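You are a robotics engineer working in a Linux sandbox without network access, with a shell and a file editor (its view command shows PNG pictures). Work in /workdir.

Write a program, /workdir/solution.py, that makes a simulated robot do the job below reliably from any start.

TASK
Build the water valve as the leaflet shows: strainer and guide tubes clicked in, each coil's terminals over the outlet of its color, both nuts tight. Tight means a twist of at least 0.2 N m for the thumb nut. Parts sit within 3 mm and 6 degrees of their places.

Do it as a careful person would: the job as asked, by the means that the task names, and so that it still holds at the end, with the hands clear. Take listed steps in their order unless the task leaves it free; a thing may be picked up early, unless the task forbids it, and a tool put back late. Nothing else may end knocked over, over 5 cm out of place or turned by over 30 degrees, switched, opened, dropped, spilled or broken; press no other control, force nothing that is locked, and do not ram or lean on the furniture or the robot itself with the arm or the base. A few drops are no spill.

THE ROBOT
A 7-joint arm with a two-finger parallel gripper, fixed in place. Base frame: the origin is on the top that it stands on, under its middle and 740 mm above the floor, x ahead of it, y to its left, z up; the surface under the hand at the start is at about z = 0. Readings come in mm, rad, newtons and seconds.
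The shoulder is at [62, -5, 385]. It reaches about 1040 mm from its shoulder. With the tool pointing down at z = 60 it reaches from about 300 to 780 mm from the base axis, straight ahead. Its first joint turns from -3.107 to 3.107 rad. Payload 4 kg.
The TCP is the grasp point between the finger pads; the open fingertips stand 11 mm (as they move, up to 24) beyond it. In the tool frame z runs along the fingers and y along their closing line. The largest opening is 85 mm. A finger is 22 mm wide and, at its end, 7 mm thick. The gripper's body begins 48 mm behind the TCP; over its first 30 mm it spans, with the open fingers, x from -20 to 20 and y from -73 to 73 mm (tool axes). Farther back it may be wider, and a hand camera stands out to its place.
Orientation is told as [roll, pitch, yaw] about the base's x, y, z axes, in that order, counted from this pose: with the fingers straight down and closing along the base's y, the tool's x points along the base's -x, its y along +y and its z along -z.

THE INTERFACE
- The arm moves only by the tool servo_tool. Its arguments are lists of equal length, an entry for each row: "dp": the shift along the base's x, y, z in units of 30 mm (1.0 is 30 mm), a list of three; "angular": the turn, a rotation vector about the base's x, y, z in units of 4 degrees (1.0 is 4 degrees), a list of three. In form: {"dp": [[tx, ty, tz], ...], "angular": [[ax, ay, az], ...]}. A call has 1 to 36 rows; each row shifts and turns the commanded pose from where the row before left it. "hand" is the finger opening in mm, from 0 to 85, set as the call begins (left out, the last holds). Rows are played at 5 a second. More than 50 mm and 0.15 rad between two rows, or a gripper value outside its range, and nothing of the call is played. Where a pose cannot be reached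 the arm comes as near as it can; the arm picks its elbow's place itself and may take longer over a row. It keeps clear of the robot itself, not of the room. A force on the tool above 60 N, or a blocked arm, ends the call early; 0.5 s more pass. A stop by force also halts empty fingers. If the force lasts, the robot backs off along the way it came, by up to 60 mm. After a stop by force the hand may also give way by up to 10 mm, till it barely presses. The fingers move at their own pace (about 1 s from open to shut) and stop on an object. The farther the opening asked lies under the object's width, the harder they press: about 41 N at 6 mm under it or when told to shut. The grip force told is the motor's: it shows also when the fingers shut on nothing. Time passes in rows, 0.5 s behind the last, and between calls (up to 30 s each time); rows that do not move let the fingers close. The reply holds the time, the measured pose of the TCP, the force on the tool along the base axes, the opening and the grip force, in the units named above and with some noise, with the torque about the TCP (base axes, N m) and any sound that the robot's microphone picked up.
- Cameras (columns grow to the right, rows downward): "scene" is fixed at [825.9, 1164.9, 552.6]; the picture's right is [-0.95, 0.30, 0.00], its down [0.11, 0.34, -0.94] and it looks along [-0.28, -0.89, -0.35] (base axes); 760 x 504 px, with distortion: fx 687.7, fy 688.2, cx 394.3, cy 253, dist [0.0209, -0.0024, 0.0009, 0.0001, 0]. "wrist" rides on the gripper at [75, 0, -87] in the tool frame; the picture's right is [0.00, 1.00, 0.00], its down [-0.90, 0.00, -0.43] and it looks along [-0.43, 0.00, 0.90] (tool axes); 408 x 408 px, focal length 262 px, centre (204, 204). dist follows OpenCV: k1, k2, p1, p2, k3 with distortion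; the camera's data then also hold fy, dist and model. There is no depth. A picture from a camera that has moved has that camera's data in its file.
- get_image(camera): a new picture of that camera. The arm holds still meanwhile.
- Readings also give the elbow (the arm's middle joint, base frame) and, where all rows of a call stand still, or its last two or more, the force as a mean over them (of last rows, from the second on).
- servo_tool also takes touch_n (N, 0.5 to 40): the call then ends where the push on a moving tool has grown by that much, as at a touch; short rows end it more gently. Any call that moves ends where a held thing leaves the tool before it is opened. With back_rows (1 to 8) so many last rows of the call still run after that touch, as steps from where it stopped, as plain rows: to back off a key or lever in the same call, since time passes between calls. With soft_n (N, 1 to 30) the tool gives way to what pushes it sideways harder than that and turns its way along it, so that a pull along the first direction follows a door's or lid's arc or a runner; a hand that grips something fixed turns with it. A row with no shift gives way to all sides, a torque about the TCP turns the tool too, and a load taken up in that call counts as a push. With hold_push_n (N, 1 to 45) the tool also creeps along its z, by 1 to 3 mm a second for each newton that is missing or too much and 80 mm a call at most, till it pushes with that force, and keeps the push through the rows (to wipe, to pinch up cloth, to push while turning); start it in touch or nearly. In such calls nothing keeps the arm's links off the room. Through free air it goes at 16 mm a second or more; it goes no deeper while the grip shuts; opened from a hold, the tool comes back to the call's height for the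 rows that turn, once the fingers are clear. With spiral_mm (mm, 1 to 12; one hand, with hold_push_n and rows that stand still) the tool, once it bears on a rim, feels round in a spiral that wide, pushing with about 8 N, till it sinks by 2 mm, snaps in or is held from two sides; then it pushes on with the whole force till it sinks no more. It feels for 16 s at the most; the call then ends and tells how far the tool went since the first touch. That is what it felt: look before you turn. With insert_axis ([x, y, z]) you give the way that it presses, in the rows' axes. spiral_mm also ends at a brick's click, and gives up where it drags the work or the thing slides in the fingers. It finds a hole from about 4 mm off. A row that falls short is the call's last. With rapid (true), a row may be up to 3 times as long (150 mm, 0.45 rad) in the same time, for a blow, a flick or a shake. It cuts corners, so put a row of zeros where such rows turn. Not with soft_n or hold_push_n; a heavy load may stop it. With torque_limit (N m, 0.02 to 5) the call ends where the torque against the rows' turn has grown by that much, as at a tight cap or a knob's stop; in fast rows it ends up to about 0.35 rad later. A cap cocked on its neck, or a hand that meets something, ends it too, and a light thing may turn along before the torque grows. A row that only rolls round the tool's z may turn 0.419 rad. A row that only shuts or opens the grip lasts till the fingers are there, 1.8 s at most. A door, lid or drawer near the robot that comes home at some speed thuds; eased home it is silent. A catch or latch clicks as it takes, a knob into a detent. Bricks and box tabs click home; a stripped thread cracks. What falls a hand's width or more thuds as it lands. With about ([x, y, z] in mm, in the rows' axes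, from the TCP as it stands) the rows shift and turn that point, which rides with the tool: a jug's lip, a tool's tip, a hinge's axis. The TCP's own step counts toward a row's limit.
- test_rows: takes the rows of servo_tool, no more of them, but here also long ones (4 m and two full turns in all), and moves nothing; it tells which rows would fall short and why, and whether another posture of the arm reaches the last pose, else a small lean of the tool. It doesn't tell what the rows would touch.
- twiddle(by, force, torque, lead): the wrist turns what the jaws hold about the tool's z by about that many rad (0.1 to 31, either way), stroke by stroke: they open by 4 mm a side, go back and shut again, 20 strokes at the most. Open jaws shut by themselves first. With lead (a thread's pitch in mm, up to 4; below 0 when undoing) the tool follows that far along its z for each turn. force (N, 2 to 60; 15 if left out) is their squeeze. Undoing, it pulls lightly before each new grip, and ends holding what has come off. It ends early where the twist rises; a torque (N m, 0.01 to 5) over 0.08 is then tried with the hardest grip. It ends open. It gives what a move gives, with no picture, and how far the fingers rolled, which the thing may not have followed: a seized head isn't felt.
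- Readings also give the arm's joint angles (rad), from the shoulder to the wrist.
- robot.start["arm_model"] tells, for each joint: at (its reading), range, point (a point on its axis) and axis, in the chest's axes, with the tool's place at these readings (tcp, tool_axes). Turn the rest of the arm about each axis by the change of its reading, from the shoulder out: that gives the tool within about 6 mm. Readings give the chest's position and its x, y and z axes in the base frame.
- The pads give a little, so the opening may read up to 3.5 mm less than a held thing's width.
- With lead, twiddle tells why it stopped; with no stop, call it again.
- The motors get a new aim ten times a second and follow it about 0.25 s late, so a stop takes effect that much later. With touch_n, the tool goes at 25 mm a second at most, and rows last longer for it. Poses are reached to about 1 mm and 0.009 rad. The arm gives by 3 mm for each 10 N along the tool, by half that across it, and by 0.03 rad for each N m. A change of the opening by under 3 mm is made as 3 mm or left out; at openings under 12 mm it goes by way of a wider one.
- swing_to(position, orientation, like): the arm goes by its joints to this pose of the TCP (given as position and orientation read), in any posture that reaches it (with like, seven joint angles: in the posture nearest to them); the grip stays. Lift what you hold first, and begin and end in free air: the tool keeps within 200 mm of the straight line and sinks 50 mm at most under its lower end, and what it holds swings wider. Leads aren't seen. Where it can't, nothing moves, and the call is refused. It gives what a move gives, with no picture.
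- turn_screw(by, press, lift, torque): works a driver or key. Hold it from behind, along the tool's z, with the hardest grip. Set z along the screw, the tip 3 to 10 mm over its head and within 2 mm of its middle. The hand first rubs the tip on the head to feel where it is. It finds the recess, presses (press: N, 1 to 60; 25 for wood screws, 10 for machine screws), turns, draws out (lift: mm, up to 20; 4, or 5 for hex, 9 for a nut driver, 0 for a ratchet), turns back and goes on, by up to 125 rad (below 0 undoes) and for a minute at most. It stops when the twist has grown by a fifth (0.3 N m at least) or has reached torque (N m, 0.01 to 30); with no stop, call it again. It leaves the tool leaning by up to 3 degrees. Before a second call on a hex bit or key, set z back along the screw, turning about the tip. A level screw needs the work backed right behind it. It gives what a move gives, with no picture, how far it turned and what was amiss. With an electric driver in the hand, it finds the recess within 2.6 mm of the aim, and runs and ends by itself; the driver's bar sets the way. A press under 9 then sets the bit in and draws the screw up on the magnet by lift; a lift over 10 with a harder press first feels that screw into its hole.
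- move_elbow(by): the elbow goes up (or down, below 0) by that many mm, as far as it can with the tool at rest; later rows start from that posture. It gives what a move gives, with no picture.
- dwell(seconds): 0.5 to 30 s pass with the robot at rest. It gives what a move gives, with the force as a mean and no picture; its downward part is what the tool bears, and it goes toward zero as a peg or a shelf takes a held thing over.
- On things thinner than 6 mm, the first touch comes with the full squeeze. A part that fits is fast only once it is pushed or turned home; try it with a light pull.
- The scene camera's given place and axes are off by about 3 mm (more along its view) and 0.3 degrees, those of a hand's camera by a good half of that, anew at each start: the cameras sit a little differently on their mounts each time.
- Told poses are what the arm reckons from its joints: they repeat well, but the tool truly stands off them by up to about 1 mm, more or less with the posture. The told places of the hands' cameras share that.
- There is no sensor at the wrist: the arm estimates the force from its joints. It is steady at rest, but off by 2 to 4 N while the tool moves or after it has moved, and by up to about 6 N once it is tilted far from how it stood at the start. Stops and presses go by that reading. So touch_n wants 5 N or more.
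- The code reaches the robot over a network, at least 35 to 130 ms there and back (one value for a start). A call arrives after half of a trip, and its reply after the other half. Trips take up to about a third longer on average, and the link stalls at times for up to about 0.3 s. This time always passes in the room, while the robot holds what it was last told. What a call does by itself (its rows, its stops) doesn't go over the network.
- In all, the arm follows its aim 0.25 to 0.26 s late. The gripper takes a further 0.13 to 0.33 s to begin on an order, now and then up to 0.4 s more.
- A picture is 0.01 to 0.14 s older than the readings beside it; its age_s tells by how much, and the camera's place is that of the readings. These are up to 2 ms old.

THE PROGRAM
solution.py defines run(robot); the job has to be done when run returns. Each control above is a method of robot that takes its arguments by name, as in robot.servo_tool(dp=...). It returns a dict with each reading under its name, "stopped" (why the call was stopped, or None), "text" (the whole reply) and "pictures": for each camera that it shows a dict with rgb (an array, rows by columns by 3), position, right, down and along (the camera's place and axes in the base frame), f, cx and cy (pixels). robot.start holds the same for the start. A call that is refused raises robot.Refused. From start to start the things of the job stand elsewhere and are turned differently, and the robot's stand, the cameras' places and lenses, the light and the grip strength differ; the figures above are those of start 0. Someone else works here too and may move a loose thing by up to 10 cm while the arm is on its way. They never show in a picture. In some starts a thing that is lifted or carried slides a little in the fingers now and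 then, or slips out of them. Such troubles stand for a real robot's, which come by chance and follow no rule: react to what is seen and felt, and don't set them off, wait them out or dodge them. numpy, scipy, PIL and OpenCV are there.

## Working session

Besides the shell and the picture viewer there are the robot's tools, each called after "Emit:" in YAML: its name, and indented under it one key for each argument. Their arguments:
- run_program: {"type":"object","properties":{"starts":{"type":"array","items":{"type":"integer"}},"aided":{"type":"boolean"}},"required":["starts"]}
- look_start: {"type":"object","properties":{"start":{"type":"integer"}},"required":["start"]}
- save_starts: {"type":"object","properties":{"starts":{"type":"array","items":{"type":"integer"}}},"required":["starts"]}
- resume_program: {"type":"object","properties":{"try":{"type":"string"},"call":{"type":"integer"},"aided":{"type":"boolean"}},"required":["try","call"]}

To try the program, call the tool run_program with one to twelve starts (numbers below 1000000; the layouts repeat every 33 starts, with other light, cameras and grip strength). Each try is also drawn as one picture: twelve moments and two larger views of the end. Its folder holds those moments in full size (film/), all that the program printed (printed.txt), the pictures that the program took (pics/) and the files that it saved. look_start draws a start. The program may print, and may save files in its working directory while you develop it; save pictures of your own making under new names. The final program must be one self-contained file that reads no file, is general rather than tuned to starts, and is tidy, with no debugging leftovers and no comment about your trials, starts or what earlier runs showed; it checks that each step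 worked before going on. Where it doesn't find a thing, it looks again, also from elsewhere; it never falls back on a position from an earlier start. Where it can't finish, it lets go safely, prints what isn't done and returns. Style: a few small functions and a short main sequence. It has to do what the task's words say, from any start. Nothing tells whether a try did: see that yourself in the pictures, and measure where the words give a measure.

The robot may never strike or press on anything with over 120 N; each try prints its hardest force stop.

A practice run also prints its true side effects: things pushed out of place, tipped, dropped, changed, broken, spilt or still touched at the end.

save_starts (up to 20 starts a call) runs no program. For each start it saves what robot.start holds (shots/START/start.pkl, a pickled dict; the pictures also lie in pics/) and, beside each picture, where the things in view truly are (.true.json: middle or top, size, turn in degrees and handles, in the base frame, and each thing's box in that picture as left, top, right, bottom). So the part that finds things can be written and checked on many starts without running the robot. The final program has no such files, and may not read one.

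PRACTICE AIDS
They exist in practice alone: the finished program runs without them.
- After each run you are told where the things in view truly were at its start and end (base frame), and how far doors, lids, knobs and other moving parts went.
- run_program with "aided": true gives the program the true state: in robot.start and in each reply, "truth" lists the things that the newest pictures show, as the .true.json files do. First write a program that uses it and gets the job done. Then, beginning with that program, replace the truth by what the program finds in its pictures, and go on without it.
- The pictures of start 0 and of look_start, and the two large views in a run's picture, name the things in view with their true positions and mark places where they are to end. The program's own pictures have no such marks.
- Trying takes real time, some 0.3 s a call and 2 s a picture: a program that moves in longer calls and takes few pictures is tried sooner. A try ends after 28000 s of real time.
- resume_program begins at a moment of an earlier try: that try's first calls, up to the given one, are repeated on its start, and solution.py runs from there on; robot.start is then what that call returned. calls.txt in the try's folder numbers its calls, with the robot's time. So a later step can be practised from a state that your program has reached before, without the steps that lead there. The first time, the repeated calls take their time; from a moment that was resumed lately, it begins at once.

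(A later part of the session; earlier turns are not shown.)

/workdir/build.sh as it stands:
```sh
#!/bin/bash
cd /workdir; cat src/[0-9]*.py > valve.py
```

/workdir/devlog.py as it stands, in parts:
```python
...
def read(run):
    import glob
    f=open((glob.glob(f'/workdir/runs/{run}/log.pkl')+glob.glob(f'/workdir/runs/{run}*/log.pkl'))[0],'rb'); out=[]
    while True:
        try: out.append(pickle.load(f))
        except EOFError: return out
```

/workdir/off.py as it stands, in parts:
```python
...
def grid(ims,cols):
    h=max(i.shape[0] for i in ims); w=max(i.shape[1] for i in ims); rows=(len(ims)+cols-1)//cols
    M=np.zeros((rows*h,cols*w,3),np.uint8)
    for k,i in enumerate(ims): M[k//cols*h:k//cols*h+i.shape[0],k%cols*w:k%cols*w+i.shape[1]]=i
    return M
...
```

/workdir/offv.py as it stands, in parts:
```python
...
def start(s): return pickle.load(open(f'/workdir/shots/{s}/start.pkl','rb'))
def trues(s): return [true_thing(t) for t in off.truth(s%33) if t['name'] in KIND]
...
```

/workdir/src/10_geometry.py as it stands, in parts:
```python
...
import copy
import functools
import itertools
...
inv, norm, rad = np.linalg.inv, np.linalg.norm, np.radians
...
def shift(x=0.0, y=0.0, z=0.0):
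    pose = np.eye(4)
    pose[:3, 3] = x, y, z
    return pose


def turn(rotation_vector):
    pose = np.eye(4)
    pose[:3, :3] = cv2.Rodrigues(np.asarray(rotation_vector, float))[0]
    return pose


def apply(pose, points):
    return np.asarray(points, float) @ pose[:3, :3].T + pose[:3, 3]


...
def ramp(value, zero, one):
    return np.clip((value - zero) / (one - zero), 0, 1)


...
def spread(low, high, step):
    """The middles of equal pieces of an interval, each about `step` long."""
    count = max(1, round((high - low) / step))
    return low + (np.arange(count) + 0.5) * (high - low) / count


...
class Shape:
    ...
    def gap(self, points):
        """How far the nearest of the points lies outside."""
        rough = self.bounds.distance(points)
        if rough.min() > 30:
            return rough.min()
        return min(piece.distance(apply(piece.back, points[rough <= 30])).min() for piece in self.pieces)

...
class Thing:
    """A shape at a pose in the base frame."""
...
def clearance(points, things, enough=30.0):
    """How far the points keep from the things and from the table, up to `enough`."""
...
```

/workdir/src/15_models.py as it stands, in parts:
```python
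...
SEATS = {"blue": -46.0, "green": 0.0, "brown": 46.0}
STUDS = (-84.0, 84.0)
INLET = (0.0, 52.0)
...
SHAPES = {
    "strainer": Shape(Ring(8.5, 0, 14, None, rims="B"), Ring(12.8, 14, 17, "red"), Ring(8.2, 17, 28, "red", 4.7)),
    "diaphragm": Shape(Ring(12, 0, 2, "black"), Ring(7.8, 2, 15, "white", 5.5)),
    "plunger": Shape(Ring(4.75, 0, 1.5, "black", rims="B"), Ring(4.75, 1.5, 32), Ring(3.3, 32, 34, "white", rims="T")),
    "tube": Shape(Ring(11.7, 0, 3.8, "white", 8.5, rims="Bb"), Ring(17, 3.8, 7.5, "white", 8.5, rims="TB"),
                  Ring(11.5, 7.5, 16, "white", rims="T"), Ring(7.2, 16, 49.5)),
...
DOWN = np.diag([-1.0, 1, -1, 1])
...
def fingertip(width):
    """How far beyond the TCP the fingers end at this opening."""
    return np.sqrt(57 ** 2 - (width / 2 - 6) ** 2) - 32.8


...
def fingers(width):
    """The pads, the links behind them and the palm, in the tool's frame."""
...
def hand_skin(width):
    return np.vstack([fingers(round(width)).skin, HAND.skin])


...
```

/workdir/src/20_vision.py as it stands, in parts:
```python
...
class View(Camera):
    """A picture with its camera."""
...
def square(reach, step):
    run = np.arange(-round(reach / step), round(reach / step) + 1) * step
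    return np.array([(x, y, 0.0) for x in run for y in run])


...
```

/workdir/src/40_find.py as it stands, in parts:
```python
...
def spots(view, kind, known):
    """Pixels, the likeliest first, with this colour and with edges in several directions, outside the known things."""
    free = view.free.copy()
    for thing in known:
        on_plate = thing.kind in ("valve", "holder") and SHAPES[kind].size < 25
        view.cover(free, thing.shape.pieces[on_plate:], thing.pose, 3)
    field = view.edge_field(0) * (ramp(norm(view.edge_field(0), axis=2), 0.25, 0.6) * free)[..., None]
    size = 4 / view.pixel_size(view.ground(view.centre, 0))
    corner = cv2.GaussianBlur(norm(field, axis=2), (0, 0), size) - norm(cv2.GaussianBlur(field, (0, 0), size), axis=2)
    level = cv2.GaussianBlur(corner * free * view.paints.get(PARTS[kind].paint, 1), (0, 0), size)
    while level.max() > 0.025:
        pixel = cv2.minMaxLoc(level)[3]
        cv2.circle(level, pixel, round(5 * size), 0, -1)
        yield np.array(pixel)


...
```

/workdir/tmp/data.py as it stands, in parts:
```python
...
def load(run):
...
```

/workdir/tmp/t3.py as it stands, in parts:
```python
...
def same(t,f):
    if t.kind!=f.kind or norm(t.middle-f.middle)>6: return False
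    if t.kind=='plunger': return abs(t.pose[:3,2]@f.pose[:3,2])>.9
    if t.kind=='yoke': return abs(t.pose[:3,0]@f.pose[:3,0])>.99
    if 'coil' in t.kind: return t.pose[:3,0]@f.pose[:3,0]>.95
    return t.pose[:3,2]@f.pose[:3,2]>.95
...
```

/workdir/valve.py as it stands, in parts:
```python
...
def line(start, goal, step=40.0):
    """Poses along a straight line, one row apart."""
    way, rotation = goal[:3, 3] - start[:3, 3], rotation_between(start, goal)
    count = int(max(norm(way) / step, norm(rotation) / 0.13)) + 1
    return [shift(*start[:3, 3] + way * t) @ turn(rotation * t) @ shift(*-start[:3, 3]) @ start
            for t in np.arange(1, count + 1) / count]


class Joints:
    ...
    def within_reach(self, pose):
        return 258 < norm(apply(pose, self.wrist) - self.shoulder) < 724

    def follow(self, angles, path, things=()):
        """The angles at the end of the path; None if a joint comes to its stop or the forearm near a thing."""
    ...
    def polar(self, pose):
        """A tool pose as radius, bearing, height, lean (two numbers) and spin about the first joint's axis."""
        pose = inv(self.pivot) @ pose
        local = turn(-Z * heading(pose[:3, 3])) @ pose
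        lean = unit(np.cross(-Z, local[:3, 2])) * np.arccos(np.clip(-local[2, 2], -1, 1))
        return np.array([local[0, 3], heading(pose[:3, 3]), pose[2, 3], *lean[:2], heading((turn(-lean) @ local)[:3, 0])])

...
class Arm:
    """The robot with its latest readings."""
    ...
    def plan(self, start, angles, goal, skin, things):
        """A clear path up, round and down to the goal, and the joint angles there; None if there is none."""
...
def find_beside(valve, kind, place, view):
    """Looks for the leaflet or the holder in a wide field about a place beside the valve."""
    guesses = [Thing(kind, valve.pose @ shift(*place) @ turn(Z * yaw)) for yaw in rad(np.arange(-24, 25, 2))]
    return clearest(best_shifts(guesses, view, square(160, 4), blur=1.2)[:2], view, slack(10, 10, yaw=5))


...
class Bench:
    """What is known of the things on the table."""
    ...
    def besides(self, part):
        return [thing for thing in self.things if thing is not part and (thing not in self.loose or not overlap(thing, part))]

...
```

View /workdir/tmp/a.png

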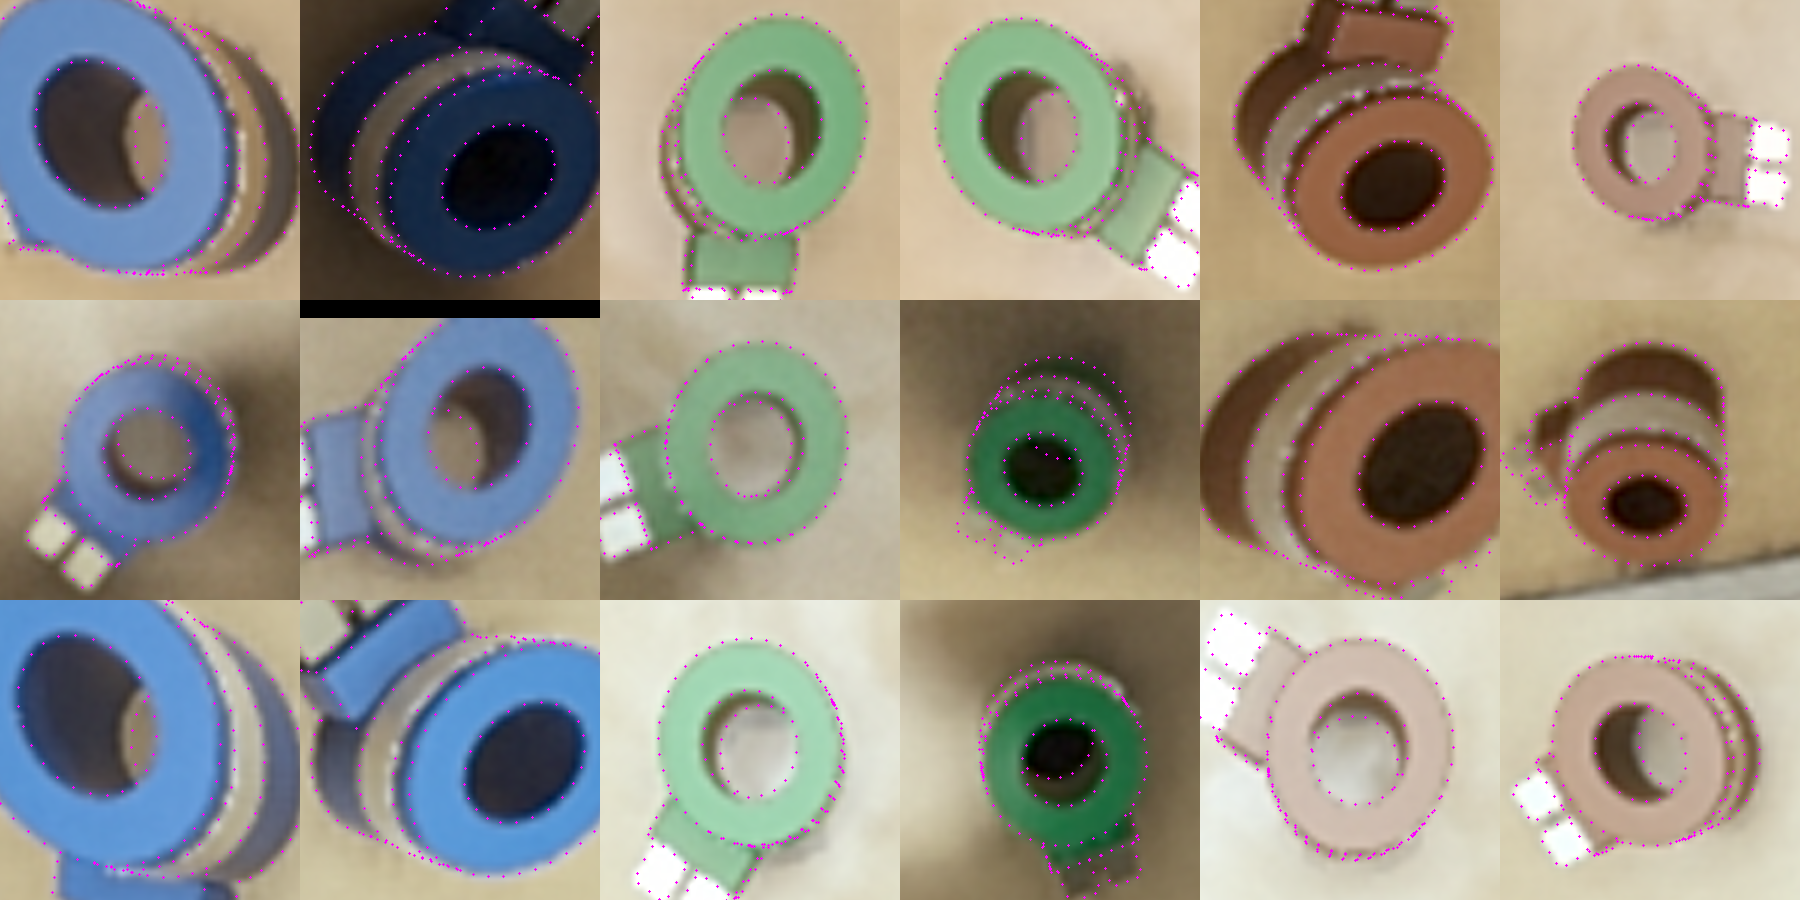

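```bash
cd /workdir; sed -i 's/pieces\[on_plate:\]/pieces[int(on_plate):]/' src/40_find.py; ./build.sh
(python tmp/t3.py 008_start3 008_start30 > tmp/o1 & python tmp/t3.py 008_start16 008_start17 > tmp/o2; wait); cat tmp/o1 tmp/o2 | cut -c1-330
```

```text
008_start3 0 searches 46 3.8s pool 15 missing 16 
008_start3 1 searches 27 1.4s pool 22 missing 11 
008_start3 2 searches 26 1.2s pool 23 missing 10 
008_start3 3 searches 31 2.0s pool 25 missing 9 
008_start3 4 searches 23 1.6s pool 28 missing 9 
008_start3 5 searches 31 1.5s pool 28 missing 7 
008_start3 6 searches 18 1.4s pool 28 missing 5 
008_start3 7 searches 16 1.0s pool 27 missing 4 MISS ['blue coil 0.00/0.0 t0 [   6. -114.]', 'green coil 0.00/0.0 t0 [180.  97.]'] FALSE ['blue coil 0.53/2.8 t0 [   6. -114.]', 'green coil 0.37/1.3 t0 [178.  97.]']
008_start3 8 searches 5 0.3s pool 29 missing 2 
008_start3 9 searches 8 0.5s pool 30 missing 2 
008_start3 10 searches 15 0.7s pool 29 missing 2 MISS ['blue coil 0.00/0.0 t0 [   6. -114.]', 'green coil 0.00/0.0 t0 [180.  97.]'] FALSE ['green coil 0.58/2.5 t0 [178.  97.]', 'blue coil 0.53/2.8 t0 [   6. -114.]']
['holde 0.89', 'yoke 0.66', 'brown 0.66', 'plung 0.71', 'green 0.59', 'blue  0.55', 'tube 0.52', 'plung 0.71', 'nut 0.72', 'strai 0.66', 'diaph 0.84', 'tube 0.52', 'nut 0.63', 'diaph 0.78', 'diaph 0.75', 'plung 0.43', 'tube 0.41']
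008_start30 0 searches 41 2.2s pool 7 missing 16 
008_start30 1 searches 41 3.2s pool 15 missing 13 
008_start30 2 searches 26 1.1s pool 16 missing 12 
008_start30 3 searches 24 0.9s pool 17 missing 11 
008_start30 4 searches 17 1.1s pool 18 missing 7 
['holde 300000.45', 'plung 0.69', 'nut 0.73', 'diaph 0.85', 'yoke 0.62', 'plung 0.62', 'green 0.57', 'blue  0.64', 'brown 0.68', 'nut 0.78', 'plung 0.73', 'diaph 0.82', 'strai 0.67', 'tube 0.40']
008_start16 0 searches 22 1.8s pool 6 missing 16 
008_start16 1 searches 40 2.7s pool 13 missing 11 
008_start16 2 searches 24 0.9s pool 13 missing 11 
008_start16 3 searches 26 1.0s pool 14 missing 10 
008_start16 4 searches 41 3.3s pool 19 missing 8 
008_start16 5 searches 32 2.0s pool 23 missing 6 
008_start16 6 searches 12 0.7s pool 31 missing 5 
008_start16 7 searches 32 3.4s pool 30 missing 4 MISS ['blue coil 0.00/0.0 t0 [196.  63.]'] FALSE ['blue coil 0.20/0.6 t0 [195.  64.]', 'plunger 0.02/0.6 t90 [ 103. -329.]', 'plunger 0.02/0.8 t90 [ 22. -25.]']
008_start16 8 searches 10 0.5s pool 30 missing 2 
008_start16 9 searches 2 0.2s pool 27 missing 1 
008_start16 10 searches 0 0.1s pool 24 missing 0 MISS ['blue coil 0.00/0.0 t0 [196.  63.]'] FALSE ['blue coil 0.33/1.0 t0 [195.  64.]', 'plunger 0.02/0.6 t90 [ 103. -329.]', 'plunger 0.02/0.8 t90 [ 22. -25.]']
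['holde 0.86', 'brown 0.69', 'yoke 0.74', 'plung 0.68', 'diaph 0.84', 'tube 0.54', 'nut 0.73', 'strai 0.65', 'green 0.65', 'blue  0.69', 'plung 0.61', 'tube 0.48', 'nut 0.83', 'diaph 0.81', 'diaph 0.84', 'tube 0.46', 'plung 0.52', 'plung 0.42', 'plung 0.40']
008_start17 0 searches 26 2.0s pool 8 missing 16 
008_start17 1 searches 34 2.0s pool 16 missing 12 
008_start17 2 searches 29 1.5s pool 19 missing 12 
008_start17 3 searches 44 3.6s pool 24 missing 10 
008_start17 4 searches 13 1.2s pool 26 missing 8 
008_start17 5 searches 19 0.8s pool 33 missing 5 
008_start17 6 searches 12 0.8s pool 34 missing 4 
008_start17 7 searches 11 0.5s pool 31 missing 2 MISS [] FALSE ['plunger 0.04/0.7 t0 [91.  7.]']
008_start17 8 searches 6 0.3s pool 31 missing 2 
008_start17 9 searches 8 0.4s pool 32 missing 2 
008_start17 10 searches 12 0.7s pool 32 missing 2 MISS [] FALSE ['plunger 0.04/0.7 t0 [91.  7.]']
['holde 0.83', 'blue  0.68', 'yoke 0.75', 'diaph 0.86', 'nut 0.77', 'tube 0.58', 'green 0.62', 'brown 0.56', 'diaph 0.83', 'tube 0.51', 'tube 0.46', 'nut 0.55', 'strai 0.56', 'plung 0.63', 'diaph 0.80', 'plung 0.45', 'plung 0.54', 'plung 0.44']
```

```bash
cd /workdir; cat >> src/15_models.py <<'E'

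# Where the pads may take a part: its width there, the stretch of its axis that is so wide, and the height that the
# pads must stay above. A part goes into the valve by its first hold.
Hold = collections.namedtuple("Hold", "width low high above")
HOLDS = {**{colour + " coil": [Hold(30, 0, 27.5, 15)] for colour in SEATS},
         "strainer": [Hold(16.4, 17, 28, 18.5), Hold(25.6, 14, 17, 2)],
         "diaphragm": [Hold(15.6, 2, 15, 8), Hold(15.6, 2, 15, 3.5)],
         "plunger": [Hold(9.5, 0, 32, 20), Hold(9.5, 0, 32, 4)],
         "tube": [Hold(14.4, 16, 49.5, 18), Hold(34, 3.8, 7.5, 2)],
         "yoke": [Hold(29.4, 0, 14, 3)], "nut": [Hold(24.2, 6.2, 17.2, 7)]}

# The leaflet's steps: each part, its place in the valve's frame, and how far above that it is still clear.
Step = collections.namedtuple("Step", "kind place entry")
STEPS = [Step("strainer", (*INLET, 20), 14), *[Step("diaphragm", (x, 0, 30), 5) for x in SEATS.values()],
         *[Step("plunger", (x, 0, 32), 13) for x in SEATS.values()],
         *[Step("tube", (x, 0, 31.2), 35) for x in SEATS.values()],
         *[Step(colour + " coil", (x, 0, 47.2), 33.5) for colour, x in SEATS.items()],
         Step("yoke", (0, 0, 76), 20), *[Step("nut", (x, 0, 78.5), 17.5) for x in STUDS]]
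E
cat > src/50_grips.py <<'E'


# ---------------------------------------------------------------- choosing grips

Grip = collections.namedtuple("Grip", "tool width opening cost")


def lean_of(tool):
    return np.arccos(np.clip(-tool[2, 2], -1, 1))


def own_turns(kind):
    """The turns about its axis that leave a part the same."""
    return [0.0] if "coil" in kind else [0.0, np.pi] if kind == "yoke" else rad(np.arange(0, 360, 15))


def pinch(part, hold, turned, floor, aside):
    """The tool's pose in the part's frame that, so turned, puts most of the hold between the pads, and how much."""
    tip = fingertip(hold.width)
    corners = np.array([(x, y * (hold.width / 2 + 7), z) for x in (-11, 11) for y in (-1, 1) for z in (tip, tip - 37)])
    origins = np.array([(x, 0, z) for x in np.arange(-24, 24.1, 1) for z in np.arange(-8, 45.1, 0.5)]) - Z * tip
    places = Z * hold.high - (origins * (1, 1, -1)) @ turned[:3, :3].T
    return places, corners
E
python - <<'E'
s=open('/workdir/src/50_grips.py').read()
s=s[:s.index('def pinch')]+'''def pinch(part, hold, turned, floor, aside):
    """The tool's pose in the part's frame that, so turned, puts most of the hold between the pads, and how much."""
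    tip = fingertip(hold.width)
    corners = apply(turned, [(x, y, z) for x in (-11, 11) for y in np.array([-1, 1]) * (hold.width / 2 + 9)
                             for z in (tip, tip - 37)])
    x, depth, z = (grid.ravel() for grid in np.meshgrid(np.arange(-8, 9, 2), np.arange(0, 10, 1.5),
                                                        np.arange(max(hold.low - 8, hold.above), hold.high + 1)))
    origins = Z * z[:, None] - apply(turned, np.stack([x, 0 * x, tip - depth], 1))
    free = ((origins[:, 2] + corners[:, 2].min() >= hold.above - 0.01)
            & (apply(part.pose, origins)[:, 2] + (corners @ part.pose[2, :3]).min() >= floor + 2))
    axis = (Z * spread(hold.low, hold.high, 1)[:, None] - origins[:, None]) @ turned[:3, :3]
    inside = np.minimum(11 - abs(axis[..., 0]), np.minimum(tip - axis[..., 2] + 2, axis[..., 2] - tip + 37))
    held = ramp(inside, 1.5, 4).mean(1) * (hold.high - hold.low) * free
    best = np.argmax(held - 0.3 * abs(x - aside) - 100 * ~free)
    return shift(*origins[best]) @ turned, held[best]


def grips(part, hold, floor, most_lean):
    """Ways to take a part, whatever is around it. The tool may lean from the part's axis about the closing line."""
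    spins = rad(np.arange(0, 360, 15)) if len(own_turns(part.kind)) > 2 else (0.0, np.pi)
    for spin, lean in itertools.product(spins, rad(np.arange(-120, 121, 7.5))):
        turned = turn(Z * spin) @ turn(Y * lean) @ DOWN
        placed = part.pose @ turned
        if abs(lean) <= most_lean and lean_of(placed) < rad(66) and abs(placed[2, 1]) < 0.5 and placed[2, 0] > -0.6:
            yield turned, 3 * abs(lean) + 2 * lean_of(placed) ** 2 + 8 * abs(placed[2, 1])


def room_cost(tool, width, opening, things):
    """The price of little room for the hand, open and shut; infinite where there is none."""
    skin = apply(tool, np.vstack([hand_skin(opening), fingers(round(width)).skin[:300]]))
    room = clearance(skin, things, 9)
    return 4 * ((9 - room) / 6) ** 2 if room > 1.5 and skin[:, 2].min() > 1.5 else np.inf


def cheapest(options, price):
    """Options in the order of their whole cost. Each comes with a first cost, and `price` adds the rest lazily."""
    queue = [(cost, False, number, option) for number, (option, cost) in enumerate(options)]
    heapq.heapify(queue)
    while queue and queue[0][0] < np.inf:
        cost, priced, number, option = heapq.heappop(queue)
        if priced:
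            yield option, cost
        else:
            option, extra = price(option)
            heapq.heappush(queue, (cost + extra, True, number, option))


def way_cost(arm, start, goal):
    change = arm.joints.polar(goal) - arm.joints.polar(start)
    return 0.25 * abs(change[5]) + 0.25 * norm(change[3:5]) + norm(goal[:3, 3] - start[:3, 3]) / 800


def pick_options(arm, bench, part, hold, most_lean):
    """Grips that have room where the part lies, the best first."""
    others, floor = bench.besides(part), bench.floor(part.middle)

    def price(option):
        turned, aside = option
        tool, held = pinch(part, hold, turned, floor, aside)
        placed = part.pose @ tool
        wanted = min(9, 0.8 * (hold.high - max(hold.low, hold.above)))
        if held < 0.5 * wanted or not all(arm.joints.within_reach(placed @ shift(z=-back)) for back in (0, BACK)):
            return None, np.inf
        for extra in (18, 10):
            cost = room_cost(placed, hold.width, hold.width + extra, others) + (extra < 18)
            if cost < 1.5:
                break
        return Grip(tool, hold.width, hold.width + extra, 0), cost + 4 * max(0, 1 - held / wanted)

    return cheapest([((turned, aside), cost + abs(aside) / 5 + way_cost(arm, arm.pose, part.pose @ turned))
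                     for turned, cost in grips(part, hold, floor, most_lean) for aside in (0, -6, 6)], price)


def put_options(arm, start, grip, poses, things):
    """Of the poses in which a part may be put, those that leave the hand room, the best first."""
    def price(pose):
        tool = pose @ grip.tool
        if not all(arm.joints.within_reach(shift(z=up) @ tool) for up in (0, 90)):
            return None, np.inf
        return pose, room_cost(tool, grip.width, grip.width + 9, things)

    return cheapest([(pose, way_cost(arm, start, pose @ grip.tool)) for pose in poses], price)


def carried(grip, kind):
    """The skin of the hand with the part in it."""
    return np.vstack([hand_skin(grip.width), apply(inv(grip.tool), SHAPES[kind].skin[::4])])


def plan_move(arm, bench, part, hold, most_lean, poses, entry):
    """A grip by which the arm can take the part and bring it to one of the poses, with the path to look at it from."""
    others = bench.besides(part)
    for grip, cost in itertools.islice(pick_options(arm, bench, part, hold, most_lean), 25):
        tool = part.pose @ grip.tool
        puts = [pose for pose, _ in itertools.islice(put_options(arm, tool, grip, poses, others), 5)]
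        look = puts and arm.plan(arm.pose, arm.angles, tool @ shift(z=-BACK), hand_skin(grip.opening), bench.things)
        angles = arm.joints.follow(look[1], line(tool @ shift(z=-BACK), tool)) if look else None
        if angles is not None:
            for pose in puts:
                way = arm.plan(tool, angles, shift(z=entry + 5) @ pose @ grip.tool, carried(grip, part.kind), others)
                if way and arm.joints.follow(way[1], [pose @ grip.tool]) is not None:
                    return grip._replace(cost=cost), look[0], pose, way
    return None


BACK = 50
'''
open('/workdir/src/50_grips.py','w').write(s)
E
sed -i 's/^import functools$/import functools\nimport heapq/' src/10_geometry.py; ./build.sh
cat > tmp/t7.py <<'E'
from offv import *
import time,sys
V=pickle.load(open('tmp/V.pkl','rb'))
def world(s):
    v=View(start(s)['pictures']['scene']); valve=Thing('valve',V[s])
    f=f'tmp/world{s}.pkl'
    try: L,H=pickle.load(open(f,'rb'))
    except Exception:
        L,H=find_beside(valve,'leaflet',(0,195),v).pose,find_beside(valve,'holder',(-270,20),v).pose; pickle.dump((L,H),open(f,'wb'))
    b=Bench(valve,Thing('leaflet',L)); b.loose=[Thing('holder',H)]+trues(s); return b
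def set_arm(arm,pose,q):
    arm.reading=dict(arm.reading); arm.reading['position']=pose[:3,3]; arm.reading['orientation']=Rotation.from_matrix((pose@DOWN)[:3,:3]).as_euler('xyz'); arm.reading['joint angles']=q
def spots_for(arm,b,part):
    P=apply(b.valve.pose,square(400,40)); P=P[norm(apply(inv(b.valve.pose),P)[:,:2]/(400,250),axis=1)<1]
    P=[p for p in P if 380<norm(p)<650 and clearance(p[None]+Z*80-Z*0,[],1)>0 and min(t.shape.gap(apply(inv(t.pose),np.array([p+Z*10,p+Z*60]))) for t in b.besides(part))>55]
    return sorted(P,key=lambda p:norm(p-part.middle)+norm(p-b.valve.middle)+abs(norm(p)-520))[:5]
if __name__=='__main__':
  for s in range(int(sys.argv[1]),33,2):
    b=world(s); arm=Arm(types.SimpleNamespace(start=start(s))); out=[]; T0=time.time()
    for step in STEPS:
        part=min([p for p in b.loose if p.kind==step.kind],key=lambda p:norm(p.middle-b.valve.middle))
        goal=b.valve.pose@shift(*step.place)
        for k in range(3):
            t0=time.time()
            r=plan_move(arm,b,part,HOLDS[step.kind][0],rad(31),[goal@turn(Z*a) for a in own_turns(step.kind)],step.entry) if part.tilt<1.2 else None; how='d'
            if r is None:
                sp=spots_for(arm,b,part)
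                for h in HOLDS[step.kind]:
                    r=plan_move(arm,b,part,h,rad(76),[shift(*p)@turn(Z*a) for p in sp for a in rad(np.arange(0,360,30))],10); how='S%.0f'%h.width
                    if r: break
            if r is None: out.append('FAIL(%s %s r%.0f)'%(step.kind,apply(inv(b.valve.pose),part.middle)[:2].round(),norm(part.middle))); break
            g,look,pose,way=r; set_arm(arm,way[0][-1],way[1])
            if how!='d' or g.cost>1.6 or time.time()-t0>3: out.append('%s:%s l%.0f/%.0f c%.1f %.0fs'%(step.kind[:4],how,np.degrees(lean_of(part.pose@g.tool)),np.degrees(lean_of(g.tool)),g.cost,time.time()-t0))
            if how=='d': break
            part.pose=pose
        b.loose.remove(part); b.built.append(Thing(step.kind,goal))
    print(s,'%.0fs'%(time.time()-T0),' | '.join(out),flush=True)
E
(timeout 560 python tmp/t7.py 0 > tmp/o1 2>&1 & timeout 560 python tmp/t7.py 1 > tmp/o2 2>&1; wait); cat tmp/o1 tmp/o2 | cut -c1-400
```

```text
0 11s diap:d l8/8 c1.8 2s | tube:S14 l51/52 c5.6 1s | tube:S14 l50/52 c5.9 1s | FAIL(tube [-328.  166.] r737) | gree:d l15/15 c2.1 1s | yoke:d l8/8 c2.2 2s
2 21s plun:d l23/23 c2.2 0s | FAIL(tube [-74. 100.] r572) | tube:S14 l50/52 c5.7 0s | FAIL(tube [-487.  -20.] r866) | gree:S30 l45/45 c4.2 2s | yoke:d l8/8 c4.0 2s | nut:d l23/23 c2.3 1s
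4 13s tube:S14 l36/68 c6.6 2s | tube:S14 l50/52 c6.4 2s | tube:S14 l36/68 c6.0 0s | brow:d l30/30 c2.6 1s
6 51s FAIL(diaphragm [-444.   61.] r815) | plun:d l8/8 c1.5 5s | tube:S14 l50/52 c6.1 2s | FAIL(tube [-187.  -36.] r542) | FAIL(tube [-188.  104.] r622) | yoke:d l23/23 c2.4 1s
8 24s diap:d l15/15 c2.7 1s | plun:d l8/8 c7.5 10s | tube:S14 l36/68 c5.8 1s | tube:d l0/0 c0.8 4s | tube:S14 l51/52 c5.4 0s | tube:S14 l58/45 c6.1 4s
10 13s tube:S14 l51/52 c5.5 2s | FAIL(tube [-304.  267.] r792) | tube:S14 l50/52 c6.1 1s | FAIL(blue coil [329. -40.] r209) | yoke:d l15/15 c2.3 2s
Traceback (most recent call last):
  File "/workdir/tmp/t7.py", line 21, in <module>
    part=min([p for p in b.loose if p.kind==step.kind],key=lambda p:norm(p.middle-b.valve.middle))
ValueError: min() iterable argument is empty
1 79s plun:d l0/0 c0.5 6s | FAIL(plunger [-233.  -99.] r379) | FAIL(plunger [-420.  155.] r681) | FAIL(tube [-115.  106.] r450) | FAIL(tube [-318.  276.] r702) | FAIL(tube [-433.   47.] r626) | brow:d l30/30 c2.6 0s
3 168s FAIL(diaphragm [-296.  234.] r692) | FAIL(diaphragm [-401.  127.] r693) | FAIL(plunger [31. 27.] r346) | FAIL(plunger [136.  34.] r334) | FAIL(plunger [-154.   61.] r468) | FAIL(tube [-186.  124.] r537) | FAIL(tube [-329. -131.] r503) | FAIL(tube [-448.   19.] r673) | FAIL(blue coil [  -1. -119.] r232) | FAIL(green coil [172.  93.] r394) | FAIL(brown coil [-66. 117.] r467) | FAIL(yoke [292.
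5 26s plun:d l8/8 c1.1 18s | tube:S14 l50/52 c5.2 0s | tube:S14 l50/52 c5.3 0s | FAIL(tube [-332.  -32.] r636)
7 10s FAIL(strainer [-63. -89.] r342) | tube:S14 l36/68 c6.2 3s | tube:S14 l50/52 c5.7 0s | FAIL(tube [-423.  121.] r756) | yoke:d l30/30 c3.3 3s
9 22s diap:d l15/15 c2.9 3s | plun:d l8/8 c6.9 4s | plun:S10 l0/0 c0.5 1s | plun:S10 l0/0 c0.1 0s | plun:S10 l0/0 c0.1 1s | FAIL(tube [-233.  -32.] r502) | FAIL(tube [-360.  135.] r687) | tube:S14 l36/68 c6.6 1s | tube:S14 l0/0 c0.4 1s | tube:S14 l0/0 c0.1 1s | gree:S30 l8/8 c0.9 1s | yoke:d l15/15 c2.6 2s | nut:d l30/30 c2.8 0s
11 19s stra:d l15/15 c2.6 1s | diap:d l8/8 c1.8 8s | diap:d l0/0 c0.6 4s | plun:d l23/23 c2.2 1s | tube:S14 l36/68 c6.1 1s | FAIL(tube [-329.  235.] r865) | tube:S14 l51/52 c5.8 0s
13 13s stra:d l0/0 c5.1 7s | FAIL(tube [-317.  194.] r821) | FAIL(tube [-426.   36.] r839) | FAIL(tube [-319.  287.] r880) | blue:d l8/8 c2.3 0s
15 11s stra:d l8/8 c1.6 0s | diap:d l15/15 c2.7 1s | FAIL(plunger [-261.   88.] r720) | FAIL(tube [-85. 117.] r599) | tube:S14 l51/52 c5.9 1s | FAIL(tube [-422.   29.] r835)
17 19s FAIL(strainer [-388.   54.] r723) | plun:d l0/0 c6.0 9s | FAIL(tube [-107.   62.] r501) | tube:S14 l36/68 c6.1 1s | FAIL(tube [-428.  147.] r805) | yoke:d l23/23 c2.5 1s
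19 27s FAIL(plunger [-184.  -66.] r354) | FAIL(tube [ -70. -100.] r432) | FAIL(tube [-167.   18.] r426) | FAIL(tube [-200.   86.] r459) | FAIL(blue coil [319. 164.] r900) | FAIL(green coil [379. -48.] r870) | FAIL(yoke [272.  12.] r789)
Traceback (most recent call last):
  File "/workdir/tmp/t7.py", line 21, in <module>
    part=min([p for p in b.loose if p.kind==step.kind],key=lambda p:norm(p.middle-b.valve.middle))
ValueError: min() iterable argument is empty
```

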